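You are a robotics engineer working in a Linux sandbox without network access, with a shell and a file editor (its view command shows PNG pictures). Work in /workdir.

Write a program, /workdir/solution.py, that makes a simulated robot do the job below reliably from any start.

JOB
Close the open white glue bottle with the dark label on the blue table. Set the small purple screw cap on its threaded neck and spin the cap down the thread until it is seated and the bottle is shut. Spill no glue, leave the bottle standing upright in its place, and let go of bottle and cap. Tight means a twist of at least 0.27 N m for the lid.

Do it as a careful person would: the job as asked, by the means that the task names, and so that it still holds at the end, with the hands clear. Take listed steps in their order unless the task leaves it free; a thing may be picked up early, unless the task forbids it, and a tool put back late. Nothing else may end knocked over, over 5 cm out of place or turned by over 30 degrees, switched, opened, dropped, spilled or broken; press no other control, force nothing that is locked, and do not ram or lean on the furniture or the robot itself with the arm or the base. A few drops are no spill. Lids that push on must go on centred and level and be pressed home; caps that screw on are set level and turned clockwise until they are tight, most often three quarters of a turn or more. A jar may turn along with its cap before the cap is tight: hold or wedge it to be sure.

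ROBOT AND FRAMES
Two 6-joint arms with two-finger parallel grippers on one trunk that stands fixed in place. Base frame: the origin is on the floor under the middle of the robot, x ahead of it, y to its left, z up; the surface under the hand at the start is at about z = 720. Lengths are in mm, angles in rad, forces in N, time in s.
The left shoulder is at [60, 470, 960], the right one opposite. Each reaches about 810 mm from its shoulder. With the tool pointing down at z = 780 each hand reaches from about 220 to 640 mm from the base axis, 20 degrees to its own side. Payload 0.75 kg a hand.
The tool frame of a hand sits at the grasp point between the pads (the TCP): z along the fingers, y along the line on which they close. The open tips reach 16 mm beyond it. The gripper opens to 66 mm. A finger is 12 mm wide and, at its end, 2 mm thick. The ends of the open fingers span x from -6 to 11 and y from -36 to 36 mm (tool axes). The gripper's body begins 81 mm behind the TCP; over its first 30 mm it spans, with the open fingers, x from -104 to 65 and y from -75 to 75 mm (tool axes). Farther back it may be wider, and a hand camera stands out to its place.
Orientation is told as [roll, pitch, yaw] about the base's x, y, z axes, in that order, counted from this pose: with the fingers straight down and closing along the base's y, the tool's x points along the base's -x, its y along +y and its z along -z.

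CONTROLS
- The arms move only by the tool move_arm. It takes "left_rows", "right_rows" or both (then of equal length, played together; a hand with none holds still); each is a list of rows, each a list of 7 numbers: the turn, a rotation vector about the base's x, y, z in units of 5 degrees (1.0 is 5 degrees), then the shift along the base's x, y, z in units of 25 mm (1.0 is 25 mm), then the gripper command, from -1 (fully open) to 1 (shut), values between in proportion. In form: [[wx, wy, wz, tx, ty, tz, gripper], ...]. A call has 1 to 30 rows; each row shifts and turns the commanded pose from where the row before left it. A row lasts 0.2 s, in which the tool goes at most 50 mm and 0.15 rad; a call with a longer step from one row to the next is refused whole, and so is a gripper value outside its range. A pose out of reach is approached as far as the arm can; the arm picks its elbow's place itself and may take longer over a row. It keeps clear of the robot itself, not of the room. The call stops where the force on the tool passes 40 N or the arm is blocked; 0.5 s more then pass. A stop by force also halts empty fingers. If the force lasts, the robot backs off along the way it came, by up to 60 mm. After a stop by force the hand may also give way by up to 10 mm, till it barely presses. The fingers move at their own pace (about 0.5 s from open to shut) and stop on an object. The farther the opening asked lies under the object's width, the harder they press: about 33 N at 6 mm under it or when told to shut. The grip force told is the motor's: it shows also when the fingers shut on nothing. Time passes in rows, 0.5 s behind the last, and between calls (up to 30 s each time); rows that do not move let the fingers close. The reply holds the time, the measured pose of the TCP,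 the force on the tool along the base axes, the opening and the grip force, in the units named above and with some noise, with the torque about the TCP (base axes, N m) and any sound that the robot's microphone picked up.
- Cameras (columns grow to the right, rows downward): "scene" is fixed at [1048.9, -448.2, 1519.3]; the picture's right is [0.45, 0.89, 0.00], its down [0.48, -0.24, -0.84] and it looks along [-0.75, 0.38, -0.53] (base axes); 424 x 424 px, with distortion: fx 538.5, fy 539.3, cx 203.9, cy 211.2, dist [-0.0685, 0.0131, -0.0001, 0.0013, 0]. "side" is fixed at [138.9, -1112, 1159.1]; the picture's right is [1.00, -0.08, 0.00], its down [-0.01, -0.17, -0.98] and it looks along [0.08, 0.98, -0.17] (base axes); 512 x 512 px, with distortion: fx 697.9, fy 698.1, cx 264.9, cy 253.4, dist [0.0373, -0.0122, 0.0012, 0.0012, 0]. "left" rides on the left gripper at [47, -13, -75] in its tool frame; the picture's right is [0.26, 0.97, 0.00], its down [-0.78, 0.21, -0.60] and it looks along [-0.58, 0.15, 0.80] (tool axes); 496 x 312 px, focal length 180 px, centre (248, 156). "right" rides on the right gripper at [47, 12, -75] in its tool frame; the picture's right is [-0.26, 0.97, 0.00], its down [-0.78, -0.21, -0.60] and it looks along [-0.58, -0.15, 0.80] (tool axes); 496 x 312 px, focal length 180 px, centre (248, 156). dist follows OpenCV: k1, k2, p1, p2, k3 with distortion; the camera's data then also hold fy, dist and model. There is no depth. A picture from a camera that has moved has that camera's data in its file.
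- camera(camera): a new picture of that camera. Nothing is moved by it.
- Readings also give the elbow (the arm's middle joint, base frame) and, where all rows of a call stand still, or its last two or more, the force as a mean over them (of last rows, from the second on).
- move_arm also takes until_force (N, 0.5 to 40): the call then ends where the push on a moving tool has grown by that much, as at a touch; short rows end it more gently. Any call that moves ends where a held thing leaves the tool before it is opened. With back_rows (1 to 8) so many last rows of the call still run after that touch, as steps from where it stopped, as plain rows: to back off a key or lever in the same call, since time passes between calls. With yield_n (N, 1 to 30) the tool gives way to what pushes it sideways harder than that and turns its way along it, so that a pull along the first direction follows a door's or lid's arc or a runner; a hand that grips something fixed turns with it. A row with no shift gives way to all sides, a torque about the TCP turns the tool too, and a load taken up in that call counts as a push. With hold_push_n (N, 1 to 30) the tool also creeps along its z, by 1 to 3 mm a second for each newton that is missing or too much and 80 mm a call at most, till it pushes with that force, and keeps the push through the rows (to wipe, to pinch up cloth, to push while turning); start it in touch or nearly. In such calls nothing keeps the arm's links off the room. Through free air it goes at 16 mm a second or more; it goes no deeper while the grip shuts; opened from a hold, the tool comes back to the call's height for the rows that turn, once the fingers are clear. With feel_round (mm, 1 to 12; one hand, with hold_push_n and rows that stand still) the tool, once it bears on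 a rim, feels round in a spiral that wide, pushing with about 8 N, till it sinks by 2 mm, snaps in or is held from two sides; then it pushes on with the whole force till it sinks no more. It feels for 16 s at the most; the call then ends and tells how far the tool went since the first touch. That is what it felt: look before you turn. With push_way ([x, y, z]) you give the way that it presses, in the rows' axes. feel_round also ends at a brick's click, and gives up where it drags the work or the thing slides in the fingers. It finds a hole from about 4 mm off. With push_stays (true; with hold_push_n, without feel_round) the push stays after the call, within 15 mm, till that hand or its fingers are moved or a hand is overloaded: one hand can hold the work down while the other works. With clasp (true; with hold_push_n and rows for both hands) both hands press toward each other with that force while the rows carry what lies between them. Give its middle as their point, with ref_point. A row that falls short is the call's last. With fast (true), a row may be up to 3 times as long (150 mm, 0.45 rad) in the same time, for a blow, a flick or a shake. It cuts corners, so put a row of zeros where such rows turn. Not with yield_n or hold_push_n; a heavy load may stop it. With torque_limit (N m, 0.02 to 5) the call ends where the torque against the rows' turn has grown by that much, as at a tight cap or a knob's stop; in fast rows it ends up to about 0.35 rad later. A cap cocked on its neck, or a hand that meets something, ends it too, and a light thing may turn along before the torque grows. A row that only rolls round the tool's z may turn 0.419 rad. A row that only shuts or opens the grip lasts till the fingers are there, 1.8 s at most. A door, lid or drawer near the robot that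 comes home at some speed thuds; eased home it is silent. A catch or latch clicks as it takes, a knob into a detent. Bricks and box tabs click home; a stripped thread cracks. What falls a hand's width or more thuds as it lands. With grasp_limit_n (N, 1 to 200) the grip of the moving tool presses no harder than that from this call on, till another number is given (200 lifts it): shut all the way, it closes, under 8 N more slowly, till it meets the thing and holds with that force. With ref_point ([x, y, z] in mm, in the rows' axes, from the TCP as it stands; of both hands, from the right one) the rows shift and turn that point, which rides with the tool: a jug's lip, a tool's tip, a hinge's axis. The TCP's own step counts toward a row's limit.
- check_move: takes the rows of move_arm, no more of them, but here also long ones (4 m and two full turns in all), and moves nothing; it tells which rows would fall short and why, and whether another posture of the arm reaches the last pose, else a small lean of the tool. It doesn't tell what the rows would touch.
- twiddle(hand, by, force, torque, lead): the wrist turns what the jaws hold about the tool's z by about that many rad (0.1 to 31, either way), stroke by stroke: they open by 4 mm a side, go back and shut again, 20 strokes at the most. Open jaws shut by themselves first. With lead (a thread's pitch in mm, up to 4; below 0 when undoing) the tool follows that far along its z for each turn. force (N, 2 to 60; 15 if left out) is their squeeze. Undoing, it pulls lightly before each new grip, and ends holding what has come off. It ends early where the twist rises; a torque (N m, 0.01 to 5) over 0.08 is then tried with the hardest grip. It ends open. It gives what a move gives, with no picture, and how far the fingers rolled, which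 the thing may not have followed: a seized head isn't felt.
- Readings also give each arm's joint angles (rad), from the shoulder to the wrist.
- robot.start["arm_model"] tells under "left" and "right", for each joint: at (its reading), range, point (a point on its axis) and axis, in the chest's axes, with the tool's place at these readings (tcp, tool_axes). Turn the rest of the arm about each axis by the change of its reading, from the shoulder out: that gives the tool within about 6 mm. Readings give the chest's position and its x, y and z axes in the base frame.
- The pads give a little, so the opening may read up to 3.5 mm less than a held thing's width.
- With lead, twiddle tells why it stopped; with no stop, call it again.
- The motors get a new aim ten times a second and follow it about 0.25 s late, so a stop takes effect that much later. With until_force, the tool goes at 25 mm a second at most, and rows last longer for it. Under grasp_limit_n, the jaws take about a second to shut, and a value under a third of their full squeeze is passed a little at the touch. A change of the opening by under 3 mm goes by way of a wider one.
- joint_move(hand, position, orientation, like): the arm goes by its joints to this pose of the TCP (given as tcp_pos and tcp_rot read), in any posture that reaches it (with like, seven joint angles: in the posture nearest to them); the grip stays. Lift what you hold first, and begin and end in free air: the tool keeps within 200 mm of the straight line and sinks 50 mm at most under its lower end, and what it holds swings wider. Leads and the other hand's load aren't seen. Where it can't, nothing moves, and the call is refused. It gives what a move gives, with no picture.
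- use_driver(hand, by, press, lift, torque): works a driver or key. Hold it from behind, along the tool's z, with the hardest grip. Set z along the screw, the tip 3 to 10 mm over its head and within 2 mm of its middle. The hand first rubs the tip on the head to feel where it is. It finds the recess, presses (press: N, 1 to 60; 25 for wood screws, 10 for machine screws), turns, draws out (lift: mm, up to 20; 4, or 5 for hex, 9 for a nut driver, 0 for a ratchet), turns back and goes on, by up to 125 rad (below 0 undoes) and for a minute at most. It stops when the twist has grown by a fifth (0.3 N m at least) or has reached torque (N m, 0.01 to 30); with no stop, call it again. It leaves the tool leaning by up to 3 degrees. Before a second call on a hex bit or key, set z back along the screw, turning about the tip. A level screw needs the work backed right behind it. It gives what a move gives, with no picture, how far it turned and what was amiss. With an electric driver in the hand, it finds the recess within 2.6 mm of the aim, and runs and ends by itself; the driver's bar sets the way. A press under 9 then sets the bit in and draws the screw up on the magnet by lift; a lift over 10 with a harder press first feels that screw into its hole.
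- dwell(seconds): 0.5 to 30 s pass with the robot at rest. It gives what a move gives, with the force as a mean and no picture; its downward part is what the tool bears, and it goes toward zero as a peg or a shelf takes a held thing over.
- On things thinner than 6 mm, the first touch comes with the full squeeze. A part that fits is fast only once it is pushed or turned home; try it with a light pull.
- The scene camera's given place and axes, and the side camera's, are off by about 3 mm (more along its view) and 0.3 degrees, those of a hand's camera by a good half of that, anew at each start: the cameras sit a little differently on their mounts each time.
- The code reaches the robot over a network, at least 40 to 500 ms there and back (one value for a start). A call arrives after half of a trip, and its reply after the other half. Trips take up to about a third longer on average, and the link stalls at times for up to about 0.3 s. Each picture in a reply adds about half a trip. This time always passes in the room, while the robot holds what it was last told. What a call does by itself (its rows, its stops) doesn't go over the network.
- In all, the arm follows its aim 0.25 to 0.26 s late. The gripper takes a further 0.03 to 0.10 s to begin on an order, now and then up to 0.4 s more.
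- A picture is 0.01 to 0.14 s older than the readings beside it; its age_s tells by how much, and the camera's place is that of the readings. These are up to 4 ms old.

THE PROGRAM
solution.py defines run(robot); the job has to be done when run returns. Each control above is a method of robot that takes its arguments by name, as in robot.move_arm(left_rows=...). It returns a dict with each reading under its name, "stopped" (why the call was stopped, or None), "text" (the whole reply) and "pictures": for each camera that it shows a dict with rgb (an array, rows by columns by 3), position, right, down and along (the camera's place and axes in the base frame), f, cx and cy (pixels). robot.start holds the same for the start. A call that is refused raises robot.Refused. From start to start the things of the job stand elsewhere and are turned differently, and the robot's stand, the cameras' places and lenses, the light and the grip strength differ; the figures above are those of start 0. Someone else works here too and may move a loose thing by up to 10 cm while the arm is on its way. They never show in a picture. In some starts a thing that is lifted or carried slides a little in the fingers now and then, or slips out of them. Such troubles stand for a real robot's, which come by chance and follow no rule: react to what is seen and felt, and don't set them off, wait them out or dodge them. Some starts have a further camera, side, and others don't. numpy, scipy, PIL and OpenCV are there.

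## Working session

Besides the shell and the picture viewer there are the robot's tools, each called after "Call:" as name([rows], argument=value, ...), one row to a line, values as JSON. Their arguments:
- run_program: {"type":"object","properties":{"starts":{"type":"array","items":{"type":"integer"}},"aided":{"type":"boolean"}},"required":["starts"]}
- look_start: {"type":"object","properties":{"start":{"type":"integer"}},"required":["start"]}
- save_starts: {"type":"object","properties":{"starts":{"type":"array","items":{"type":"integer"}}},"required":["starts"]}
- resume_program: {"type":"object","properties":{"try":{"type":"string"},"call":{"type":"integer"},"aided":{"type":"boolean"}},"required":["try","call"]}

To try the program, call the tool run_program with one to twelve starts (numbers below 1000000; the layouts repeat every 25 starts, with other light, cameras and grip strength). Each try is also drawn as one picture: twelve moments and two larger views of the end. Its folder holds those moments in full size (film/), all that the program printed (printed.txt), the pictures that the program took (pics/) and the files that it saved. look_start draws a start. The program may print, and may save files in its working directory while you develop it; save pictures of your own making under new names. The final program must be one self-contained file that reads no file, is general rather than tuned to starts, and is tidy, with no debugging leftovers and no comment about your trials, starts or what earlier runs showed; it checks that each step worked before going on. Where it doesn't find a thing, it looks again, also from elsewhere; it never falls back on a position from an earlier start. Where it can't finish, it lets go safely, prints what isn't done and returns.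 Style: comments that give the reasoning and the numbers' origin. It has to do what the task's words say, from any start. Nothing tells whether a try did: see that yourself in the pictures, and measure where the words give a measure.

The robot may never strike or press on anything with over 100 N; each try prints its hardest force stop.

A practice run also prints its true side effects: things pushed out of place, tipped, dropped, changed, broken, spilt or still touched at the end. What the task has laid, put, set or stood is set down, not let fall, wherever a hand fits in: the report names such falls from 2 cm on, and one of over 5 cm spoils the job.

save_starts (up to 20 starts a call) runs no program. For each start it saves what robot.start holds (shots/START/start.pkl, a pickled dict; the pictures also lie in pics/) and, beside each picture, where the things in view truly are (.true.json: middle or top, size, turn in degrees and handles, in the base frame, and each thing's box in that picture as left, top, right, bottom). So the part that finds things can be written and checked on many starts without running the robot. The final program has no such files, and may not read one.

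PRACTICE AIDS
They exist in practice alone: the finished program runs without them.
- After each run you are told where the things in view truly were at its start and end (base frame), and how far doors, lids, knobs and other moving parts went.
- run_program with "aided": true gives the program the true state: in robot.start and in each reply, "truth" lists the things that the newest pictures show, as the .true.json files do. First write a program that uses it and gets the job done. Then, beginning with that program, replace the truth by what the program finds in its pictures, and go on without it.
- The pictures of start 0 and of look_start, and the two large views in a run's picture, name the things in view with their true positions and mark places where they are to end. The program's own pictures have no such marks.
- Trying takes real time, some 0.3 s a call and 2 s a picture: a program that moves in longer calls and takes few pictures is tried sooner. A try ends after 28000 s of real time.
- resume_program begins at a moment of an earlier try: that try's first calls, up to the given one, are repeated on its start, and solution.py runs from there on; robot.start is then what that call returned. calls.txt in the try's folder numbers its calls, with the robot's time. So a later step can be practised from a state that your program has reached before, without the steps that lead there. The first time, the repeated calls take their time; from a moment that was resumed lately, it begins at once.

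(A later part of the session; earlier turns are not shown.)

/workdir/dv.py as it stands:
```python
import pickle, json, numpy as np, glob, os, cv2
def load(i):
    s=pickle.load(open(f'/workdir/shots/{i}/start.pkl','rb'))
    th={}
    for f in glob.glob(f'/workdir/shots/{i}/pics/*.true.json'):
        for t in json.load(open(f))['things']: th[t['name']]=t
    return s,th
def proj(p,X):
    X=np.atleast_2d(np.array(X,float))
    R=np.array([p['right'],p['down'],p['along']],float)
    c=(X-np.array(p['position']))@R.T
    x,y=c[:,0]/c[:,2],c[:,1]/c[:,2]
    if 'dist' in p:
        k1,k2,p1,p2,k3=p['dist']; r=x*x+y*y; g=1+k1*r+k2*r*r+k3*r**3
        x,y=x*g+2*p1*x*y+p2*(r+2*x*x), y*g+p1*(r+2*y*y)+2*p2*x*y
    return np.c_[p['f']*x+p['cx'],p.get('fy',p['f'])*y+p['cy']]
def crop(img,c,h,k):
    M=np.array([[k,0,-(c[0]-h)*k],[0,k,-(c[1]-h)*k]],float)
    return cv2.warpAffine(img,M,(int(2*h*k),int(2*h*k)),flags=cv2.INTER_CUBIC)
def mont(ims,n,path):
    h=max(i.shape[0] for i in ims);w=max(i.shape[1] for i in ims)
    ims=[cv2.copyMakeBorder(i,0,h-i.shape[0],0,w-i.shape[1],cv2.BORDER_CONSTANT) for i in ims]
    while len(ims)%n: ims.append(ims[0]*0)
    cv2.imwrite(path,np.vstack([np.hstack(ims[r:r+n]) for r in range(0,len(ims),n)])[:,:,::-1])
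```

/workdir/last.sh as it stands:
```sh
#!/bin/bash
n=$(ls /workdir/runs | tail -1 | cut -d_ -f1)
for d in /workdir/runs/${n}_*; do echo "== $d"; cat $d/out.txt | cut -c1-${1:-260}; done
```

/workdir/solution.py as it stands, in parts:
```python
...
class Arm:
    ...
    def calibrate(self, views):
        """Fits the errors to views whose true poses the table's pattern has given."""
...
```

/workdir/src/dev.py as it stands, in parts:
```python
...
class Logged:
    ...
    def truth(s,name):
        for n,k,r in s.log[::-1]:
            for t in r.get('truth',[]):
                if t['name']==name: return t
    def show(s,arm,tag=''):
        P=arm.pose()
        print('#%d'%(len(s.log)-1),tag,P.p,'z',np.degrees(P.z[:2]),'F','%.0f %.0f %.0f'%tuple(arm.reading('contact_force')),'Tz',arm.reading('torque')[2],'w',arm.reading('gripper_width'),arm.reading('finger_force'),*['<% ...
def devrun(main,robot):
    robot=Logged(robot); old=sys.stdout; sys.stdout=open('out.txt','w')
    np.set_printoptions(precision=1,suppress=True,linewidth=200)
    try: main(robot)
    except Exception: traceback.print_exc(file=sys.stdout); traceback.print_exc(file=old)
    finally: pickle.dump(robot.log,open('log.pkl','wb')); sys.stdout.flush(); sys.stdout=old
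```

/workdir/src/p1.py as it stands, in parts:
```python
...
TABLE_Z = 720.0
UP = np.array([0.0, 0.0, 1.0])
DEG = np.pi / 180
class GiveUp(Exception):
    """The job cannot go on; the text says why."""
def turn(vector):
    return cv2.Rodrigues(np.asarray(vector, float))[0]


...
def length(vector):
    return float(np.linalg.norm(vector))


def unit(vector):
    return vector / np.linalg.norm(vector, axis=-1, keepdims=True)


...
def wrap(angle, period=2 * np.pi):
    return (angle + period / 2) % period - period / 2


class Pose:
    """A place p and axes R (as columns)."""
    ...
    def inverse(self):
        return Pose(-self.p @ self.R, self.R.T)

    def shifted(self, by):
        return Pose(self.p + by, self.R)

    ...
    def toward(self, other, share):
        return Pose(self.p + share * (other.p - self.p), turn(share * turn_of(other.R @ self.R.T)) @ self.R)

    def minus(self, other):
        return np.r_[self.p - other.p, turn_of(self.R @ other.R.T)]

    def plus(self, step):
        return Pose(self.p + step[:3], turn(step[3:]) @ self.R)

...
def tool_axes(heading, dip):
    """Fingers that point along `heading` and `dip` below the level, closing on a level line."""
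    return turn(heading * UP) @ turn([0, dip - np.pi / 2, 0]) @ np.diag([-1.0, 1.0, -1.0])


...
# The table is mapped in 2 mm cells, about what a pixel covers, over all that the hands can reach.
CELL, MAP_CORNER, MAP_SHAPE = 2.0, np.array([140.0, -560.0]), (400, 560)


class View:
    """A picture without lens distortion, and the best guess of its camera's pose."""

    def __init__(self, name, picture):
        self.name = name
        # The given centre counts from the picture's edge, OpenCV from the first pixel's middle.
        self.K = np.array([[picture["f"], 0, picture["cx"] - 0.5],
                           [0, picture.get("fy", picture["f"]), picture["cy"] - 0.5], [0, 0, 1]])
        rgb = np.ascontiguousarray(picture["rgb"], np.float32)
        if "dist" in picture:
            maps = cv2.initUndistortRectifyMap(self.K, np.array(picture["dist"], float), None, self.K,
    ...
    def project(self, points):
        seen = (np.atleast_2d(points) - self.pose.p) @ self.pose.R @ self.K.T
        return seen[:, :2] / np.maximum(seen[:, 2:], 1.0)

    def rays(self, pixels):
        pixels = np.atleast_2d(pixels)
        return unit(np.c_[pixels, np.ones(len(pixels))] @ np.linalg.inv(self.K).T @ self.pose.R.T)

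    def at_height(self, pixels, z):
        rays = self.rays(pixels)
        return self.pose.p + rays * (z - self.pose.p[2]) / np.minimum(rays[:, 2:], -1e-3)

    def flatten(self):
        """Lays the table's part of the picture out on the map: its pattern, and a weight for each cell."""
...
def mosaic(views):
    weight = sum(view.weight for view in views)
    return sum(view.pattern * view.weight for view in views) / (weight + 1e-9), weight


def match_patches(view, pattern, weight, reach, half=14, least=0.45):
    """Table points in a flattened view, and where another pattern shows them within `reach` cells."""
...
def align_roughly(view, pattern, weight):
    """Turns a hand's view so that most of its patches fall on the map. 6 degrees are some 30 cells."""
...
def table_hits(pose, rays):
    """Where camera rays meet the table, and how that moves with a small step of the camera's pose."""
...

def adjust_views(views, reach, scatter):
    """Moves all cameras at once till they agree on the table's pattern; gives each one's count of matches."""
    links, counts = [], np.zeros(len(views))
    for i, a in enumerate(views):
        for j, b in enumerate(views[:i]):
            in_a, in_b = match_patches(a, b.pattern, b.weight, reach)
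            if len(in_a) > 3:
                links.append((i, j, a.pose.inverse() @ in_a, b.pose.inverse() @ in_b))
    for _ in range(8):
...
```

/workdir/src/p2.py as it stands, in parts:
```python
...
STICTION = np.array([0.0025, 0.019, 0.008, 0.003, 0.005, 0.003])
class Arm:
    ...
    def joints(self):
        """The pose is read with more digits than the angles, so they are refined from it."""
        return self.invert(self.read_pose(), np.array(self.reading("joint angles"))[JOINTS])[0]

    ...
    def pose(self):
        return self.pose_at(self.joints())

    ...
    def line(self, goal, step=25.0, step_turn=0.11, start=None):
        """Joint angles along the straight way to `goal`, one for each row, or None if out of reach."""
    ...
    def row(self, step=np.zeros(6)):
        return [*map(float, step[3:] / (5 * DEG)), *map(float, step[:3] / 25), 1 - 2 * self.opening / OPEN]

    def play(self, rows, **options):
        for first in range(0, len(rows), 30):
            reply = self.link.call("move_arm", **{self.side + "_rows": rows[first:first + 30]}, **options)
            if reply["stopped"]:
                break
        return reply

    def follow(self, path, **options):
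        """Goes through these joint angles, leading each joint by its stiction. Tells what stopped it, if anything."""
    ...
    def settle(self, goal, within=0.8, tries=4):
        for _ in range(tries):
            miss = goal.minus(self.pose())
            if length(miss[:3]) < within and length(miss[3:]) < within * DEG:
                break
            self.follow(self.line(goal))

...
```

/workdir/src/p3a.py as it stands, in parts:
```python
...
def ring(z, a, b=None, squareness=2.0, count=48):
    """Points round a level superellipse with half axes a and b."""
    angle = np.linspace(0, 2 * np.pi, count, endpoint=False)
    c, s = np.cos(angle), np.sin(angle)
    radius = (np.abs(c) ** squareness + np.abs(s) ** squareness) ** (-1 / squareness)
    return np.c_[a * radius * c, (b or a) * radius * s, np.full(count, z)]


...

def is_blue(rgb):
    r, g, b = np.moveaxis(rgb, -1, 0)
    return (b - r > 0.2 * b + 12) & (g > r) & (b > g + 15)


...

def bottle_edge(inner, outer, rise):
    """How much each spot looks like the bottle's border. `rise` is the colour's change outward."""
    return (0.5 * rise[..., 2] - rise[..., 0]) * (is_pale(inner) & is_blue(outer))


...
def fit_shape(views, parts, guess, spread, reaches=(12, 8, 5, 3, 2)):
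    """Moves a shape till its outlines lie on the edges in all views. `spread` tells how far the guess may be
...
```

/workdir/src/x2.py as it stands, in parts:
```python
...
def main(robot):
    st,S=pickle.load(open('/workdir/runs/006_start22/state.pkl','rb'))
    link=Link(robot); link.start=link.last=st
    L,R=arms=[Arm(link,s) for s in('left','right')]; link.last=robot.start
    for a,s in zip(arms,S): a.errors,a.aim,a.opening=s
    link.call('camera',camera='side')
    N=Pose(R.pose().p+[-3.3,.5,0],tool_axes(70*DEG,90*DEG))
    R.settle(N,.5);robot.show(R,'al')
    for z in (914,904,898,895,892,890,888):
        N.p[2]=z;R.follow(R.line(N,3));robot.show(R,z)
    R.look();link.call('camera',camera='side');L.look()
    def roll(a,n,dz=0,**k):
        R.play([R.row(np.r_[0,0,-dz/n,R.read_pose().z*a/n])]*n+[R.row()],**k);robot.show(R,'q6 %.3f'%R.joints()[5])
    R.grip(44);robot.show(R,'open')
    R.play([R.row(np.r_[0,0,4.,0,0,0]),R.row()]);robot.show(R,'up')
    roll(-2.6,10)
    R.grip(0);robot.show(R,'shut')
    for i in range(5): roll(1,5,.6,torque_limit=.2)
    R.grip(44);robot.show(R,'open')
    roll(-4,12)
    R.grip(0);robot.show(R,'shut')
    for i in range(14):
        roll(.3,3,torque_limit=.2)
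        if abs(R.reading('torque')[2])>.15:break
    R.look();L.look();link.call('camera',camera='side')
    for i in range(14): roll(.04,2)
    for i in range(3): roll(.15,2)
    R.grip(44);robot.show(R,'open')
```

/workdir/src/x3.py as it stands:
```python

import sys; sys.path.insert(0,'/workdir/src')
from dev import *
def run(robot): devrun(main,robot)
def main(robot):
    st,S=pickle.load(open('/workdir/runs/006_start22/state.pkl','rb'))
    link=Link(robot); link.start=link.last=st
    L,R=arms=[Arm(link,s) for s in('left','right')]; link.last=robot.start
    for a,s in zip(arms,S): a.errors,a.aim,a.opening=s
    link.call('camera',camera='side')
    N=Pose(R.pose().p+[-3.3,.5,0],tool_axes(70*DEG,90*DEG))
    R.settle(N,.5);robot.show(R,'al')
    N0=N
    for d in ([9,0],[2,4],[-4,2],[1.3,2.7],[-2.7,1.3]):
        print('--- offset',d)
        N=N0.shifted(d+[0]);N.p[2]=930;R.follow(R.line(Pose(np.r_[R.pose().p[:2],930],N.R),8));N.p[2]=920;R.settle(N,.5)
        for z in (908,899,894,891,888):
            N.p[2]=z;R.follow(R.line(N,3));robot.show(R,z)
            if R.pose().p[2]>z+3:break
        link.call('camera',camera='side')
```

```bash
cd /workdir; python3 - <<'E'
import pickle,sys
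exec(open('src/p1.py').read()+open('src/p3a.py').read())
import dv
L=pickle.load(open('/workdir/runs/009_start22/log.pkl','rb'))
ims=[]
for n,k,r in L:
    if n=='camera':
        v=View('side',r['pictures']['side']);u=v.project([296,-5,885])[0]
        im=dv.crop((255*(v.rgb/255)**.7).astype(np.uint8),u,45,3.5)
        for z in (873,893): 
            w=(v.project([296,-5,z])[0]-u+45)*3.5;cv2.drawMarker(im,tuple(w.astype(int)),(0,255,0),0,10)
        ims.append(im)
dv.mont(ims[:3],3,'pics/a.png')
E
```

```text
(no output)
```

View /workdir/pics/a.png

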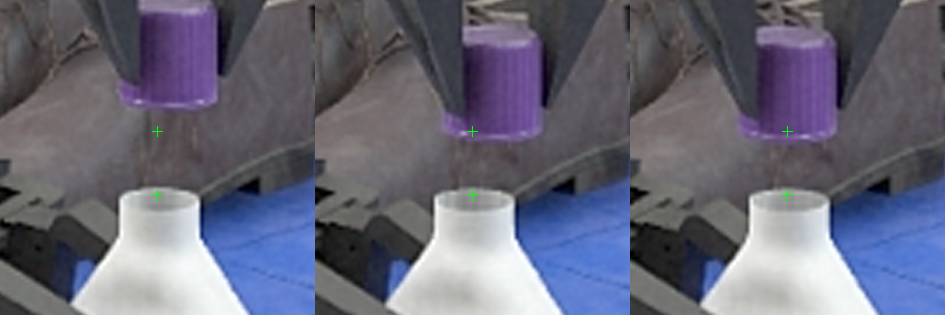

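```bash
cd /workdir
python3 - <<'E'
s=open('src/x2.py').read()
i=s.index("    for z in (914")
s=s[:i]+'''    N0=N
    for d in ([2,4],[-4,2],[3,-2],[-1.5,-3]):
        print('--- offset',d)
        N=N0.shifted(d+[0]);N.p[2]=930;R.follow(R.line(Pose(np.r_[R.pose().p[:2],930],N.R),8));robot.show(R,'up');N.p[2]=920;R.settle(N,.5)
        N.p[2]=912;R.follow(R.line(N,3));robot.show(R,'touch');t=link.last['t']
        R.play([R.row()]*5,hold_push_n=4,feel_round=6);robot.show(R,'felt %.1f'%(link.last['t']-t))
        R.aim=R.joints()+STICTION*[0,1,0,0,0,0]
'''
open('src/x3.py','w').write(s)
E
cat src/p1.py src/p2.py src/p3a.py src/x3.py > solution.py
```

```text
(no output)
```

Call:
resume_program(try="006_start22", call=76, aided=true)

```text
start 22: the program ran to its end; ended at 180 s after 33 calls; force stops 0; side effects: glue is still touched; glue/cap is still touched; picture: runs/010_start22/film.png
truly, at the start (base frame, mm): glue bottle middle [338.0, -10.0, 806.0], turned 89.0 degrees; cleaner spray trigger middle [520.0, -289.0, 900.0], turned to -0.0 degrees (shut 0.0, open 20.0); lid middle [410.0, -20.0, 735.0], turned -180.0 degrees; cleaner spray middle [520.0, -320.0, 832.0], turned -90.0 degrees
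truly, at the end (base frame, mm): glue bottle middle [294.0, -7.0, 815.0], turned 109.0 degrees; lid middle [296.0, -6.0, 893.0], turned 174.0 degrees
truly, parts that move: cleaner spray trigger turns from 0 (shut) to 20 (open) degrees: -0 at the start, -0 to -0 on the way, -0 at the end
```

```bash
cd /workdir; ./last.sh 400
```

```text
== /workdir/runs/010_start22
#5 al [294.   -4.4 923.7] z [0.2 0.2] F 6 16 -1 Tz -0.06 w 28.1 32.7 <297 -5 918 y179 t0> <296 -5 806 y108 t0>
--- offset [2, 4]
#6 up [293.9  -3.8 930.9] z [-0.  0.] F -2 -5 -10 Tz 0.09 w 28.1 32.8 <297 -4 925 y179 t0> <296 -5 806 y108 t0>
#11 touch [294.6  -1.6 913.9] z [-0.2 -0.1] F 5 11 15 Tz -0.1 w 28.1 32.8 <297 -2 908 y179 t0> <296 -5 806 y108 t0>
   #12 STOPPED move_arm stopped in row 5 (right hand): it sank and bears again, or is held from two sides; the commanded pose is now the measured one
   #12 move_arm {'the right tool went since the first touch': [-1.0, -3.4, -23.4], 'stopped in row 5 (right hand)': 'it sank and bears again, or is held from two sides; the commanded pose is now the measured one'}
#12 felt 7.4 [293.5  -5.1 890.5] z [0.3 0.9] F 2 2 2 Tz 0.03 w 27.9 33.3 <296 -5 885 y179 t0> <296 -5 807 y108 t0>
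--- offset [-4, 2]
#13 up [295.7  -3.2 934. ] z [0.5 0.5] F -1 -4 -10 Tz 0.07 w 27.9 33.1 <299 -4 928 y179 t1> <296 -7 810 y108 t1>
#18 touch [290.6  -2.3 914.9] z [0.3 0.4] F 7 16 15 Tz -0.04 w 27.9 32.8 <294 -2 908 y174 t1> <296 -5 807 y108 t1>
   #19 STOPPED move_arm stopped in row 5 (right hand): it sank and bears again, or is held from two sides; the commanded pose is now the measured one
   #19 move_arm {'the right tool went since the first touch': [5.7, -5.7, -22.8], 'stopped in row 5 (right hand)': 'it sank and bears again, or is held from two sides; the commanded pose is now the measured one'}
#19 felt 17.6 [296.4  -8.1 892.3] z [-1.2  2.4] F 2 4 2 Tz 0.02 w 27.9 32.8 <299 -7 885 y175 t3> <296 -6 807 y109 t3>
--- offset [3, -2]
#20 up [297.   -6.1 935.1] z [0.2 0.6] F -2 -4 -10 Tz 0.09 w 27.9 32.8 <300 -6 928 y175 t1> <297 -8 813 y109 t2>
#25 touch [297.   -7.2 911.7] z [ 0.2 -0.2] F 3 5 7 Tz -0.03 w 27.9 32.4 <300 -7 905 y175 t2> <296 -7 811 y109 t3>
   #26 move_arm {'the right tool went since the first touch': [2.6, 3.3, -2.7]}
#26 felt 19.2 [298.9  -2.7 892. ] z [-0.   0.7] F -3 5 15 Tz -0.1 w 27.9 32.3 <302 -3 885 y174 t3> <299 -5 807 y111 t3>
--- offset [-1.5, -3]
#27 up [301.1  -6.3 916.3] z [-0.7 -1.3] F -6 -6 -16 Tz -0.01 w 27.9 32.7 <304 -7 909 y174 t3> <301 -9 831 y110 t3>
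#32 touch [293.3  -8.1 913.2] z [0.1 0.2] F 4 4 6 Tz 0.02 w 27.9 32.6 <297 -8 906 y174 t1> <294 -9 823 y109 t2>
   #33 STOPPED move_arm stopped in row 5 (right hand): it sank and bears again, or is held from two sides; the commanded pose is now the measured one
   #33 move_arm {'the right tool went since the first touch': [-0.9, 1.0, -6.2], 'stopped in row 5 (right hand)': 'it sank and bears again, or is held from two sides; the commanded pose is now the measured one'}
#33 felt 5.9 [292.5  -6.8 900. ] z [0.  0.9] F 1 1 -0 Tz 0.02 w 27.9 32.5 <296 -6 893 y174 t2> <294 -7 815 y109 t2>
```

```bash
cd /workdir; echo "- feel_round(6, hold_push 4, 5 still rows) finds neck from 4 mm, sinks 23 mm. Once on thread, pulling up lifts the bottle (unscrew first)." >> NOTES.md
python3 - <<'E'
s=open('src/p1.py').read()
i=s.index("def adjust_views")
s=s[:i]+'''def calibrate(views, arms, reach, scatter):
    """Moves all cameras at once till they agree on the table's pattern, and fits the arms' errors to that.

    `reach` (cells) is how far apart the views may still be, `scatter` (mm) how well a match should fit.
    Gives each view's count of good matches."""
    links = []
    for i, a in enumerate(views):
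        for j, b in enumerate(views[:i]):
            in_a, in_b = match_patches(a, b.pattern, b.weight, reach)
            if len(in_a) > 3:
                links.append((i, j, a.pose.inverse() @ in_a, b.pose.inverse() @ in_b))
    of_view = np.arange(6 * len(views)).reshape(-1, 6)
    of_arm = dict(zip(arms, of_view.size + np.arange(2 * len(ERROR_SPREAD)).reshape(2, -1)))
    size = of_view.size + 2 * len(ERROR_SPREAD)

    def add(unknowns, rates, miss, weights):
        normal[np.ix_(unknowns, unknowns)] += rates.T * weights @ rates
        slope[unknowns] += rates.T * weights @ miss

    for _ in range(8):
        normal, slope, counts = np.zeros((size, size)), np.zeros(size), np.zeros(len(views))
        for side, arm in arms.items():
            add(of_arm[side], np.eye(len(ERROR_SPREAD)), arm.errors, ERROR_SPREAD ** -2)
        for own, view in zip(of_view, views):
            if view.name in arms:
                arm = arms[view.name]
                expected = arm.camera_at(view.q)
                rates = [arm.camera_at(view.q, arm.errors + step).minus(expected) / 1e-4
                         for step in 1e-4 * np.eye(len(ERROR_SPREAD))]
                # Play and sag leave about half a millimetre and a tenth of a degree unexplained.
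                add(np.r_[own, of_arm[view.name]], np.c_[np.eye(6), -np.transpose(rates)],
                    view.pose.minus(expected), np.repeat([0.5, 0.1 * DEG], 3) ** -2)
            else:
                axes = np.kron(np.eye(2), view.told.R.T)
                add(own, axes, axes @ view.pose.minus(view.told), FIXED_CAMERA_SPREAD ** -2)
        for i, j, rays_a, rays_b in links:
            (hit_a, by_a), (hit_b, by_b) = table_hits(views[i].pose, rays_a), table_hits(views[j].pose, rays_b)
            miss = hit_a - hit_b
            trust = 1 / (1 + (miss ** 2).sum(1) / scatter ** 2) ** 2
            # Patches overlap and are used in many pairs, so some ten matches count as one.
            add(np.r_[of_view[i], of_view[j]], np.concatenate([by_a, -by_b], 2).reshape(-1, 12), miss.ravel(),
                np.repeat(trust, 2) / scatter ** 2 / 10)
            counts[[i, j]] += trust.sum()
        step = -np.linalg.solve(normal, slope)
        for own, view in zip(of_view, views):
            view.pose = view.pose.plus(step[own])
        for side, arm in arms.items():
            arm.errors = arm.errors + step[of_arm[side]]
    for view in views:
        view.flatten()
    return counts
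'''
s=s.replace('''

class View:''','''
# How far a fixed camera may be from where it is said to be, in its own axes: most along its view.
FIXED_CAMERA_SPREAD = np.array([2, 2, 8] + [0.2 * DEG] * 3)
# An arm's errors: offsets of the three big joints and of the three wrist joints (these make up the
# stated 2 to 6 degrees), a shift of its foot, and a shift and a turn of its camera on the mount.
ERROR_SPREAD = np.repeat([0.6 * DEG, 3 * DEG, 1.5, 1.7, 0.17 * DEG], 3)


def is_blue(rgb):
    r, g, b = np.moveaxis(rgb, -1, 0)
    return (b - r > 0.2 * b + 12) & (g > r) & (b > g + 15)


def is_pale(rgb):
    return (rgb.min(-1) > 70) & (np.ptp(rgb, axis=-1) < 0.3 * rgb.max(-1))


def is_purple(rgb):
    r, g, b = np.moveaxis(rgb, -1, 0)
    return (r - g > 6 + 0.04 * r) & (b - g > 18) & (b > r - 5)


class View:''',1).replace("(400, 560)\n\n# How","(400, 560)\n# How")
s=s.replace('''    def rays(self''','''    def shows(self, mask, points):
        """Whether a mask is set at each point's pixel; never for points out of the picture."""
        u, v = np.round(self.project(points)).T
        within = (u >= 0) & (v >= 0) & (u < mask.shape[1]) & (v < mask.shape[0])
        return within & mask[(v * within).astype(int), (u * within).astype(int)]

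    def rays(self''')
s=s.replace('''        return seen[:, :2] / np.maximum(seen[:, 2:], 1.0)''','''        return np.where(seen[:, 2:] > 1, seen[:, :2] / np.maximum(seen[:, 2:], 1.0), -1e4)''')
open('src/p1.py','w').write(s)
s=open('src/p3a.py').read()
s=s[:s.index("def is_blue")]+s[s.index("def bottle_edge"):]
open('src/p3a.py','w').write(s)
E
cat > src/p2.py <<'E'


# ---------------------------------------------------------------- the arms

JOINTS = [0, 1, 3, 4, 5, 6]     # the third of the seven readings is a dummy
OPEN = 66.0
# Friction holds each joint about this far (rad) behind its command, whichever way it last went.
# The shoulder and the elbow, which bear the arm, stick most.
STICTION = np.array([0.0025, 0.019, 0.008, 0.003, 0.005, 0.003])
# The links reach 606 mm to the wrist. Nearer to that, friction alone can read as the 40 N that stop a move.
WRIST_REACH = 580.0
# The hand as balls (x, y, z, radius in tool axes): rail, own camera, the second camera housing, wrist.
HAND_BALLS = np.array([(x, y, -90, 17) for x in (-15, 10) for y in (-62, -40, -14, 14, 40, 62)]
                      + [(48, 8, -81, 15), (48, -8, -81, 15), (-88, 8, -120, 28), (-88, -8, -120, 28)]
                      + [(-50, 0, -130, 18), (-5, 0, -122, 33), (0, 0, -160, 33), (0, 0, -200, 33)], float)
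# One finger, with y counted from its pad.
FINGER_BALLS = np.array([(0, 1, 10, 6), (0, 2, -3, 8), (7, 5, -22, 9), (-7, 5, -22, 9),
                         (15, 12, -52, 14), (-15, 12, -52, 14)], float)


class Link:
    """The robot, and its newest readings."""

    def __init__(self, robot):
        self.robot, self.start, self.last = robot, robot.start, robot.start

    def call(self, name, **arguments):
        reply = getattr(self.robot, name)(**arguments)
        if "t" in reply:
            self.last = reply
        return reply

    def view(self, camera):
        return View(camera, self.call("camera", camera=camera)["pictures"][camera])


class Arm:
    """One arm. `q` are joint angles as read; poses are true ones, as far as `errors` knows how the readings are off."""

    def __init__(self, link, side):
        self.link, self.side = link, side
        model = link.start["arm_model"][side]
        _, shoulder, elbow, _, wrist, _ = np.array(model["point"])[JOINTS]
        self.shoulder = shoulder + link.start["chest position"]
        self.upper, self.fore, self.hand = length(elbow - shoulder), length(wrist - elbow), length(model["tcp"] - wrist)
        # The elbow sits ahead of the upper arm's line by this angle, and the left arm counts its rolls the other way.
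        self.kink = np.arcsin((elbow - shoulder) @ np.cross(model["axis"][1], UP) / self.upper) - model["at"][1]
        sense = np.sign(model["axis"][0][2])
        self.senses = np.array([sense, 1, 1, sense, 1, sense])
        self.range = np.array(model["range"])[JOINTS]
        self.mount = self.read_pose().inverse() @ View(side, link.start["pictures"][side]).told
        self.errors = np.zeros(len(ERROR_SPREAD))
        self.opening = OPEN
        self.aim = self.joints()

    def reading(self, name):
        return self.link.last[f"{self.side}_{name}"]

    def read_pose(self):
        axes = Rotation.from_euler("xyz", self.reading("tcp_rot")).as_matrix() @ tool_axes(0, 90 * DEG)
        return Pose(self.reading("tcp_pos"), axes)

    def chain(self, q):
        """The tool's pose as it would be read at these angles, the elbow and the wrist."""
        waist, shoulder, bend, twist, nod, roll = q * self.senses
        swing = turn(waist * UP)
        elbow = self.shoulder + swing @ turn([0, shoulder + self.kink, 0])[:, 2] * self.upper
        forearm = swing @ turn([0, shoulder + bend, 0])
        wrist = elbow + forearm[:, 2] * self.fore
        R = forearm @ turn(twist * UP) @ turn([0, nod, 0]) @ turn(roll * UP)
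        return Pose(wrist + R[:, 2] * self.hand, R), elbow, wrist

    def invert(self, pose):
        """The two sets of angles, with the wrist bent either way, that read as this pose."""
        x, y, z = pose.p - self.hand * pose.z - self.shoulder
        cosine = (x * x + y * y + z * z - self.upper ** 2 - self.fore ** 2) / (2 * self.upper * self.fore)
        waist, bend = np.arctan2(y, x), np.arccos(np.clip(cosine, -1, 1))
        lean = np.arctan2(np.hypot(x, y), z) - np.arctan2(np.sin(bend), self.upper / self.fore + np.cos(bend))
        M = (turn(waist * UP) @ turn([0, lean + bend, 0])).T @ pose.R
        nod = np.arccos(np.clip(M[2, 2], -1, 1))
        return [self.senses * [waist, lean - self.kink, bend + self.kink, np.arctan2(way * M[1, 2], way * M[0, 2]),
                               way * nod, np.arctan2(way * M[2, 1], -way * M[2, 0])] for way in (1, -1)]

    def joints(self):
        """The pose is read more finely than the angles, so they are taken from it."""
        read = np.array(self.reading("joint angles"))[JOINTS]
        return min(self.invert(self.read_pose()), key=lambda q: length(q - read))

    def pose_at(self, q, errors=None):
        errors = self.errors if errors is None else errors
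        return self.chain(q + errors[:6])[0].shifted(errors[6:9])

    def pose(self):
        return self.pose_at(self.joints())

    def camera_at(self, q, errors=None):
        errors = self.errors if errors is None else errors
        return self.pose_at(q, errors) @ self.mount.plus(errors[9:])

    def postures(self, goal):
        return [q - self.errors[:6] for q in self.invert(goal.shifted(-self.errors[6:9]))]

    def solve(self, goal, near):
        return min(self.postures(goal), key=lambda q: length(q - near))

    def stretch(self, pose):
        return length(pose.p - self.hand * pose.z - self.shoulder)

    def at_ease(self, q):
        """Clear of the joints' ends, of the straight wrist (where two joints line up) and of full stretch."""
        return (np.all(q > self.range[:, 0] + 0.12) and np.all(q < self.range[:, 1] - 0.12)
                and abs(q[4]) > 0.3 and self.stretch(self.pose_at(q)) < WRIST_REACH)

    def raised(self, pose, height):
        """The same pose at another height, drawn in toward the shoulder where the arm is too short for it."""
        pose = pose.shifted((height - pose.p[2]) * UP)
        x, y, z = pose.p - self.hand * pose.z - self.shoulder
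        excess = np.hypot(x, y) - np.sqrt((WRIST_REACH - 8) ** 2 - z * z)
        return pose.shifted(-max(excess, 0) * unit(np.array([x, y, 0])))

    def balls(self, q, opening=OPEN):
        """The arm as balls; the fingers' come first."""
        tool, elbow, wrist = self.chain(q + self.errors[:6])
        finger = FINGER_BALLS + [0, opening / 2, 0, 0]
        hand = np.vstack([finger, finger * [1, -1, 1, 1], HAND_BALLS])
        links = np.vstack([np.linspace(wrist, elbow, 8)[1:], np.linspace(elbow, self.shoulder, 7)[1:-2]])
        return np.c_[np.vstack([tool @ hand[:, :3], links]) + self.errors[6:9], np.r_[hand[:, 3], [30] * len(links)]]

    def look(self):
        view = self.link.view(self.side)
        view.q = self.joints()
        view.pose = self.camera_at(view.q)
        return view

    def line(self, goals, step=25.0, start=None):
        """Joint angles along straight lines through the goals, `step` mm (or as many quarter degrees) apart."""
        q = self.joints() if start is None else start
        origin, path = self.pose_at(q), []
        for goal in goals:
            way = goal.minus(origin)
            count = int(max(length(way[:3]), 4 * length(way[3:]) / DEG) / step) + 1
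            for share in np.arange(1, count + 1) / count:
                q = self.solve(origin.toward(goal, share), q)
                path.append(q)
            origin = goal
        return path

    def row(self, step=np.zeros(6)):
        return [*map(float, step[3:] / (5 * DEG)), *map(float, step[:3] / 25), 1 - 2 * self.opening / OPEN]

    def play(self, rows, **options):
        """Runs rows, with a still one behind them since the arm trails. Tells what stopped them, if anything."""
        rows = rows + [self.row()]
        for first in range(0, len(rows), 30):
            stopped = self.link.call("move_arm", **{self.side + "_rows": rows[first:first + 30]}, **options)["stopped"]
            if stopped:
                self.aim = self.joints()
                return stopped
        return None

    def command(self, aims, **options):
        """Takes the motors' command through these angles."""
        rows = []
        for aim in aims:
            step = self.chain(aim)[0].minus(self.chain(self.aim)[0])
            parts = int(max(length(step[:3]) / 48, length(step[3:]) / 0.145)) + 1
            rows += [self.row(step / parts)] * parts
            self.aim = aim
        return self.play(rows, **options)

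    def follow(self, path):
        """Takes the joints themselves through these angles, by leading each by its stiction."""
        before = start = self.joints()
        lead, travel, aims = self.aim - before, np.zeros(6), []
        for q in path:
            travel = np.where((q - before) * travel < 0, 0, travel) + q - before
            driven = np.abs(travel) > 0.0012        # less is under one count of the encoders
            lead = np.where(driven, np.sign(travel) * STICTION, lead)
            aims.append(q + lead)
            before = q
        stopped = self.command(aims)
        if not stopped:
            # The command is never read back, but what a joint missed by tells how far it is from where we think.
            now = self.joints()
            self.aim = self.aim + np.where(driven | (np.abs(now - start) > 0.003), 0.7 * (now - before), 0.0)
        return stopped

    def go(self, *goals, step=25.0):
        return self.follow(self.line(goals, step))

    def miss(self, goal):
        """How far the tool is from a pose, in mm or degrees, whichever is more."""
        miss = goal.minus(self.pose())
        return max(length(miss[:3]), length(miss[3:]) / DEG)

    def settle(self, goal, within=1.0, tries=4):
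        for _ in range(tries):
            if self.miss(goal) < within or self.go(goal, step=10):
                break
        return self.miss(goal)

    def swing(self, q):
        """Goes by the joints, in free air. Unlike rows, this gets safely past the straight wrist."""
        pose = self.chain(q)[0]
        angles = Rotation.from_matrix(pose.R @ tool_axes(0, 90 * DEG).T).as_euler("xyz")
        stopped = self.link.call("joint_move", hand=self.side, position=pose.p.tolist(), orientation=angles.tolist(),
                                 like=np.insert(q, 2, 0.0).tolist())["stopped"]
        self.aim = self.joints() if stopped else min(self.invert(pose), key=lambda aim: length(aim - self.joints()))
        return stopped

    def grip(self, opening, force=200):
        self.opening = opening
        self.play([self.row()], grasp_limit_n=force)
        return self.reading("gripper_width")

    def holds(self, width):
        """The pads give, so the opening reads up to 3.5 mm under a held thing's width."""
        return width - 6 < self.reading("gripper_width") < width + 3 and self.reading("finger_force") > 4
E
cat > src/p3b.py <<'E'


# The bottle, from the middle of its foot, x along its width, as measured from its outline in pictures.
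BOTTLE_THICKNESS, NECK_WIDTH = 42.0, 25.0
BODY = np.vstack([ring(0, 29.6, 17.8, 2.5), ring(4.3, 33.2, 21.3, 2.5), ring(104, 33.2, 21.3, 2.5),
                  ring(112.6, 31.3, 20.2, 2.5), ring(138, 13.8)])
NECK, MOUTH = np.vstack([ring(140, 12.5), ring(152.5, 12.2)]), ring(152.5, 11.7)
BOTTLE = [(BODY, bottle_edge), (NECK, bottle_edge)]
# A cap that is off centre meets the neck at the bottle's full height, 20 mm above the rim that shows.
NECK_TOP = 173.0
# The cap, from its middle, z toward its closed end; and that middle's height on the thread's start.
CAP_WIDTH, CAP_HALF, CAP_ON_THREAD = 30.0, 15.0, 164.5
CAP = [(np.vstack([ring(-15, 15), ring(13, 14.4), ring(15, 13)]), cap_edge)]
BOTTLE_BALLS = np.array([(x, 0, z, 23) for x in (-12, 12) for z in (15, 38, 60, 82, 104)]
                        + [(0, 0, 128, 20), (0, 0, 150, 16), (0, 0, 166, 17)], float)
CAP_BALLS = np.array([(0, 0, 0, 19.0)])
# Spreads for fit_shape: a thing that stands on the table, and one that may lean or hang.
STANDING = np.array([30, 30, 0.7, 0.1 * DEG, 0.1 * DEG, 40 * DEG])
LOOSE = np.array([10, 10, 4, 4 * DEG, 4 * DEG, 8 * DEG])


def upright(place, yaw=0.0, height=0.0):
    return Pose([place[0], place[1], TABLE_Z + height], turn(yaw * UP))


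def placed(balls, pose):
    return np.c_[pose @ balls[:, :3], balls[:, 3]]


def seen_through(views, points):
    """In how many views the table shows at most of these points, so that nothing can be there."""
    return sum(view.shows(view.blue & (view.smooth[..., 2] > 90), points).mean() > 0.6 for view in views)


def confirm_bottle(views, guess, spread=STANDING, reaches=(8, 5, 3, 2)):
    """The bottle's pose near a guess and how well it fits, or None and 0."""
    pose, shares = fit_shape(views, BOTTLE, guess, spread, reaches)
    score = shares.sum() - 0.5 * seen_through(views, pose @ [(0, 0, 100), (0, 0, 115), (0, 0, 130)])
    return (pose, score) if score > 0.35 and shares.max() > 0.22 else (None, 0.0)


def find_bottle(views):
    """Tries every spot of the table for a slim thing with a white top, then fits the bottle to the best ones."""
    x, y = np.mgrid[200:760:5, -450:450:5].astype(float)
    feet = np.c_[x.ravel(), y.ravel(), np.full(x.size, TABLE_Z)]
    votes = np.zeros(len(feet))
    for view in views:
        pale, across = is_pale(view.smooth), unit(np.cross(feet - view.pose.p + 1e-3, UP))
        white = np.mean([view.shows(pale, feet + z * UP) for z in (100, 115, 130, 145)], 0)
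        table = np.mean([view.shows(view.blue, feet + z * UP) for z in (3, 100, 120, 145)], 0)
        slim = np.mean([view.shows(view.blue, feet + z * UP + by * across) for z in (10, 90) for by in (-45, 45)], 0)
        votes += white * (0.2 + slim) - table
    votes = ndimage.gaussian_filter(votes.reshape(x.shape), 1)
    peaks = np.flatnonzero((votes == ndimage.maximum_filter(votes, 9)) & (votes > 0.15))
    fits = [confirm_bottle(views, upright(feet[peak], yaw * DEG), reaches=(14, 10, 7, 5, 3, 2))
            for peak in peaks[np.argsort(-votes.ravel()[peaks])][:3] for yaw in (0, 45, 90, 135)]
    best, _ = max(fits, key=lambda fit: fit[1], default=(None, 0))
    return best and confirm_bottle(views, best)[0]


def confirm_cap(views, guess, spread=STANDING, reaches=(8, 5, 3, 2)):
    """The cap's pose near a guess and how well it fits, or None and 0."""
    pose, shares = fit_shape(views, CAP, guess, spread, reaches)
    core = pose @ np.vstack([ring(-8, 7, count=4), ring(8, 7, count=4)])
    purple = np.array([view.shows(is_purple(view.smooth), core).any() for view in views])
    score = shares @ purple - 0.5 * seen_through(views, core)
    return (pose, score) if score > 0.3 and shares.max() > 0.3 else (None, 0.0)


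def find_cap(views):
    """Fits the cap, standing or lying, to each purple spot of about its size."""
    spots = []
    for view in views:
        _, _, stats, middles = cv2.connectedComponentsWithStats(is_purple(view.smooth).astype(np.uint8))
        for area, middle in zip(stats[1:, cv2.CC_STAT_AREA], middles[1:]):
            spot = view.at_height(middle, TABLE_Z + CAP_HALF)[0]
            size = np.sqrt(area) * ((spot - view.pose.p) @ view.pose.z) / view.K[0, 0]
            if (14 < size < 55 and area > 12 and 140 < spot[0] < 900 and abs(spot[1]) < 560
                    and all(length(spot - other) > 12 for other in spots)):
                spots.append(spot)
    best, _ = max((confirm_cap(views, Pose(spot, np.eye(3)), reaches=(14, 8, 5, 3, 2)) for spot in spots),
                  key=lambda fit: fit[1], default=(None, 0))
    return best


# ---------------------------------------------------------------- what is in the way

VOXEL = 8.0
# The plate that the arms stand on (its corners), as the pictures show it.
PLATE = np.array([[-300, -620, 790], [178, 620, 845]])


class Room:
    """The table and what stands on it, other than bottle and cap."""

    def __init__(self, views, bottle, cap):
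        # Wherever a camera sees the table, the whole line of sight is free. What is left of a
        # column, counted from the table up, is taken as solid. Nothing here is over 250 mm tall.
        self.corner = np.r_[MAP_CORNER, TABLE_Z]
        shape = (*(np.array(MAP_SHAPE) * CELL / VOXEL).astype(int), 44)
        points = self.corner + VOXEL * np.moveaxis(np.indices(shape), 0, -1)
        hidden = points[..., 2] < TABLE_Z + 250
        for view in views:
            bare = ndimage.binary_opening(view.blue & (view.smooth[..., 2] > 70), iterations=2)
            hidden[hidden] = ~view.shows(bare, points[hidden])
        self.near_edge = points[np.argmax((~hidden[..., 0]).mean(1) > 0.3), 0, 0, 0]
        hidden &= points[..., 0] > self.near_edge + 20
        for thing, radius in ((bottle, 60), (cap, 35)):
            hidden &= np.linalg.norm(points[..., :2] - thing.p[:2], axis=-1) > radius
        hidden[..., 0] = ndimage.binary_opening(hidden[..., 0], np.ones((2, 2)))
        solid = np.logical_and.accumulate(hidden, axis=2)
        # Things may overhang their foot, as a spray head does.
        solid = hidden & ndimage.maximum_filter(solid, (9, 9, 1))
        self.free = VOXEL * ndimage.distance_transform_edt(~solid)

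    def gap(self, balls):
        """The least distance of some balls from the things on the table."""
        cells = ((balls[:, :3] - self.corner) / VOXEL).T
        return np.min(ndimage.map_coordinates(self.free, cells, order=1, mode="nearest") - balls[:, 3])

    def has_spot(self, balls):
        """Whether a thing can stand here: clear of the others and well in from the table's edge."""
        return self.gap(balls) > 12 and np.min(balls[:, 0] - balls[:, 3]) > self.near_edge + 5


def gap_between(some, others):
    apart = np.linalg.norm(some[:, None, :3] - others[:, :3], axis=-1)
    return np.min(apart - some[:, 3:] - others[:, 3])
E
cat > src/p4.py <<'E'


# ---------------------------------------------------------------- planning

# The holding hand comes in almost level and pinches the flat sides 90 mm up, just under the shoulder. Its
# lower camera then clears a cap on the table, and its upper housing stays under the other hand.
HOLD_HEIGHT, HOLD_DIP, HOLD_DEPTH = 90.0, 8 * DEG, 8.0
NECK_GRIP_HEIGHT = 163.0    # the tips, 16 mm lower, end above the shoulder
CAP_GRIP_HEIGHT = 6.0       # above its middle: the tips end 5 mm above its rim
CARRY_LIFT = 10.0           # an open bottle is carried low: off the table, but unable to fall over from there
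TRAVEL_Z = 1000.0           # here even a level hand is wholly above the bottle
OVER_NECK_Z = 948.0         # from here the camera sees the whole mouth past the held cap
CAP_HOVER = 55.0
CAP_OPENING = 52.0
FINGERS = 2 * len(FINGER_BALLS)


def side_grasp(bottle, heading):
    axes = tool_axes(heading, HOLD_DIP)
    return Pose(bottle.p + HOLD_HEIGHT * UP + HOLD_DEPTH * axes[:, 2], axes)


def carried(hand, bottle, stops):
    """The hand's poses that take the bottle through these standing poses, a little above the table."""
    grasp, poses, before = bottle.inverse() @ hand, [], bottle
    for stop in [bottle] + stops:
        # The bottle is to go straight, not the hand, so a turn is cut into pieces.
        count = int(abs(wrap(stop.yaw - before.yaw)) / (10 * DEG)) + 1
        poses += [(before.toward(stop, (k + 1) / count) @ grasp).shifted(CARRY_LIFT * UP) for k in range(count)]
        before = stop
    return poses + [stops[-1] @ grasp]


class Planner:
    """Chooses grasps and places. The left hand holds the bottle; the right, which must point straight down
    to turn the cap, only reaches the near middle of the table that way, so the bottle is brought there."""

    def __init__(self, holder, turner, room):
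        self.holder, self.turner, self.room = holder, turner, room

    def clear(self, arm, q, avoid=(), between=(), opening=OPEN):
        """Whether a posture is clear of the room, of `avoid`, and but for the fingers of `between`."""
        balls = arm.balls(q, opening)
        to_plate = np.linalg.norm(balls[:, :3] - balls[:, :3].clip(*PLATE), axis=1) - balls[:, 3]
        return (to_plate.min() > 16 and np.min(balls[FINGERS:, 2] - balls[FINGERS:, 3]) > TABLE_Z + 8
                and self.room.gap(balls) > 12
                and all(gap_between(balls, others) > 6 for others in avoid)
                and all(gap_between(balls[FINGERS:], others) > 6 for others in between))

    def passable(self, arm, start, goals, **obstacles):
        """The joint angles along straight lines through the goals, if all are at ease and clear."""
        if not (arm.at_ease(start) and self.clear(arm, start, **obstacles)):
            return None
        path = [start] + arm.line(goals, 20, start)
        smooth = np.abs(np.diff(path, axis=0)).max(initial=0) < 0.4
        return path if smooth and all(arm.at_ease(q) and self.clear(arm, q, **obstacles) for q in path[::-1]) else None

    def holds(self, bottle, cap):
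        """Ways to come down on the bottle from above with a level hand: (posture at it, posture above), best first."""
        found = []
        for heading in (bottle.yaw, bottle.yaw + np.pi):
            hand = side_grasp(bottle, heading)
            for q in self.holder.postures(hand):
                path = self.passable(self.holder, q, [hand.shifted(110 * UP), self.holder.raised(hand, TRAVEL_Z)],
                                     avoid=[placed(CAP_BALLS, cap) - [0, 0, 8, 0]])
                if path:
                    found.append((q, path[-1]))
        return sorted(found, key=lambda way: abs(way[0][3]) + abs(way[0][4]))

    def cap_grasps(self, cap, avoid):
        """Ways to take the standing cap and lift it: (hand, posture above). The fingers lean as little as will do."""
        arm = self.turner
        outward = np.arctan2(*(cap.p - arm.shoulder)[1::-1])
        for lean in (0, 8, 16, 24):
            for swivel in (0, 20, -20, 40, -40, 60, -60, 80, -80, 100, -100, 120, -120, 140, -140):
                hand = Pose(cap.p + CAP_GRIP_HEIGHT * UP, tool_axes(outward + swivel * DEG, (90 - lean) * DEG))
                if arm.stretch(hand) < WRIST_REACH - 8:
                    path = self.passable(arm, arm.postures(hand)[0],
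                                         [hand.shifted(CAP_HOVER * UP), arm.raised(hand, OVER_NECK_Z + 12)],
                                         avoid=avoid, opening=CAP_OPENING)
                    if path:
                        yield hand, path[-1]

    def route(self, arm, q, bottle, goal, cap):
        """The hand's poses that carry the bottle to `goal`, straight or round what is in the way."""
        hand, middle = arm.pose_at(q), bottle.toward(goal, 0.5)
        across = unit(np.cross(goal.p - bottle.p + 1e-3, UP))
        caps = [placed(CAP_BALLS, cap)] if cap else []

        def leeway(pose):
            balls = placed(BOTTLE_BALLS, pose)
            return np.array([self.room.gap(balls), np.min(balls[:, 0] - balls[:, 3]) - self.room.near_edge + 10]
                            + [gap_between(balls, ball) for ball in caps])

        # It may start or end nearer to something than it should pass.
        needed = np.minimum(15, np.minimum(leeway(bottle), leeway(goal)) - 2)
        for aside in (0, 40, -40, 80, -80, 120, -120):
            stops = [middle.shifted(aside * across), goal]
            if all(np.all(leeway(a.toward(b, share)) > needed)
                   for a, b in zip([bottle] + stops, stops) for share in np.linspace(0, 1, 12)):
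                poses = carried(hand, bottle, stops)
                path = self.passable(arm, q, poses)
                if path:
                    return poses, path[-1]
        return None

    def fit_for_work(self, bottle, q, cap):
        """Whether the cap can be fetched and turned with the bottle held here."""
        over = Pose([*bottle.p[:2], OVER_NECK_Z], tool_axes(0, 90 * DEG))
        # The two arms are given more room than things are: the robot itself refuses closer passes.
        avoid = [placed(BOTTLE_BALLS, bottle) + [0, 0, 0, 6], self.holder.balls(q, BOTTLE_THICKNESS) + [0, 0, 0, 14]]
        return self.turner.stretch(over) < WRIST_REACH - 12 and any(self.cap_grasps(cap, avoid))

    def work_spot(self, bottle, q, cap):
        """Where to cap the bottle, held with posture q, and the hand's poses on the way; None if nowhere."""
        if self.fit_for_work(bottle, q, cap):
            return bottle, []
        heading = np.arctan2(*self.holder.pose_at(q).z[1::-1])

        def cost(spot):
            # A short way counts, but so do a turning arm that is well bent and room round the cap.
            return (length(spot - bottle.p[:2]) + 2 * max(length(spot - self.turner.shoulder[:2]) - 500, 0)
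                    + 3 * max(135 - length(spot - cap.p[:2]), 0) + 2 * max(self.room.near_edge + 70 - spot[0], 0))

        spots = [spot for spot in np.mgrid[240:520:20, -240:60:20].reshape(2, -1).T
                 if length(spot - self.turner.shoulder[:2]) < 530 and length(spot - cap.p[:2]) > 100]
        for spot in sorted(spots, key=cost):
            outward = np.arctan2(*(spot - self.holder.shoulder[:2])[::-1])
            now = wrap(heading - outward) / DEG
            for swivel in sorted((0, -15, 15, -30, 30, -45, 45, -60), key=lambda s: abs(s) + 0.5 * abs(s - now)):
                goal = upright(spot, bottle.yaw + (swivel - now) * DEG)
                there = self.holder.solve(side_grasp(goal, outward + swivel * DEG), q)
                if (self.room.has_spot(placed(BOTTLE_BALLS, goal)) and self.passable(self.holder, there, [])
                        and self.fit_for_work(goal, there, cap)):
                    route = self.route(self.holder, q, bottle, goal, cap)
                    if route:
                        return goal, route[0]
        return None

    def neck_move(self, bottle, goal, cap):
        """A way to take the bottle by its top and set it down as `goal`: (arm, hand, posture above), or None."""
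        half = wrap(goal.yaw - bottle.yaw) / 2
        for lean in (0, 15, 30, 45, 60):
            for arm in (self.holder, self.turner):
                outward = np.arctan2(*(bottle.p - arm.shoulder)[1::-1])
                for swivel in (0, 20, -20, 40, -40):
                    hand = Pose(bottle.p + NECK_GRIP_HEIGHT * UP,
                                tool_axes(outward - half + swivel * DEG, (90 - lean) * DEG))
                    for q in arm.postures(hand):
                        way_in = self.way_up(arm, q, bottle)
                        route = way_in and self.route(arm, q, bottle, goal, cap)
                        if route and self.way_up(arm, route[1], goal):
                            return arm, hand, way_in[-1]
        return None

    def way_up(self, arm, q, bottle):
        off = arm.pose_at(q)
        off = off.shifted(-45 * off.z)
        return self.passable(arm, q, [off, arm.raised(off, TRAVEL_Z - 30)], between=[placed(BOTTLE_BALLS, bottle)])

    def handy_stand(self, bottle, cap):
        """How a bottle that the level hand can't take (66 mm across the jaws, say) should be stood first."""
        inward = unit(np.array([400.0, 80.0]) - bottle.p[:2] + 1e-3)      # mid table, on the holding hand's side
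        for shift in (0, 50, 100, 150):
            spot = bottle.p[:2] + shift * inward
            outward = np.arctan2(*(spot - self.holder.shoulder[:2])[::-1])
            turns = {swivel: wrap(outward + swivel * DEG - bottle.yaw, np.pi) for swivel in range(-60, 41, 10)}
            for swivel in sorted(turns, key=lambda s: abs(turns[s]) / DEG + s * s / 60):
                # It must still do if the turn comes out 8 degrees off.
                goal, *others = (upright(spot, bottle.yaw + turns[swivel] + off * DEG) for off in (0, -8, 8))
                if all(self.holds(pose, cap) for pose in [goal] + others) and self.neck_move(bottle, goal, cap):
                    return goal
        return None
E
cat > src/p5.py <<'E'


# ---------------------------------------------------------------- the job

# Where each hand looks from at first (x, y to its own side, z, heading inward, dip): high over all that
# stands on the table, and turned and tipped enough to tell the joints' errors from the camera's.
SURVEY = [(300, 260, 1070, 0, 90), (420, 250, 1040, 120, 90), (470, 120, 1070, 35, 62),
          (320, 110, 1030, -20, 90), (300, 240, 1060, 50, 80)]
PARK = (300, 240, 1060)
PITCH = 4.0             # mm for each turn of the thread
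LEAST_TURN = 3.6        # rad; the thread takes three quarters of a turn, and a cap that binds much sooner is cocked
TIGHT = 0.38            # N m: the 0.27 asked for, and room for the reading's noise and friction


class Job:
    def __init__(self, robot):
        self.link = Link(robot)
        self.arms = {side: Arm(self.link, side) for side in ("left", "right")}
        self.holder, self.turner = self.arms.values()
        self.fixed = {}             # the fixed cameras' true poses
        self.plan = None
        self.bottle = self.cap = None
        self.home = None            # where the bottle belongs
        self.taken_from = None      # where the holding hand took it
        self.on_neck = self.tight = False

    # ------------------------------------------------------------ looking

    def high_pose(self, arm, x, y, z, heading, dip):
        side = np.sign(arm.shoulder[1])
        return Pose([x, side * y, z], tool_axes(-side * heading * DEG, dip * DEG))

    def fixed_views(self):
        views = [self.link.view(name) for name in self.link.start["pictures"] if name not in self.arms]
        for view in views:
            view.pose = self.fixed.get(view.name, view.told)
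        return views

    def sweep(self, arms, stations=SURVEY):
        views = []
        for arm in arms:
            for station in stations:
                self.travel(arm, arm.postures(self.high_pose(arm, *station))[0])
                views.append(arm.look())
        return self.fixed_views() + views

    def survey(self):
        """Learns the arms' errors from the table's pattern, and finds the bottle, the cap and what is in the way."""
        for arm in self.arms.values():
            arm.go(self.high_pose(arm, *SURVEY[0]))
        views = self.sweep(self.arms.values())
        known = [view for view in views if view.name not in self.arms]
        for view in known:
            view.flatten()
        for view in 2 * views:
            if view not in known and align_roughly(view, *mosaic(known)):
                known.append(view)
        for reach, scatter in ((8, 5), (4, 2), (3, 1)):
            counts = calibrate(known, self.arms, reach, scatter)
        note("calibrated", len(known), counts, *[np.r_[a.errors[:6] / DEG, a.errors[6:12]] for a in self.arms.values()])
        for view in views:
            if view.name in self.arms:
                view.pose = self.arms[view.name].camera_at(view.q)
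            else:
                self.fixed[view.name] = view.pose
        self.bottle, self.cap = find_bottle(views), find_cap(views)
        if not (self.bottle and self.cap):
            raise GiveUp("the bottle or the cap is nowhere to be seen")
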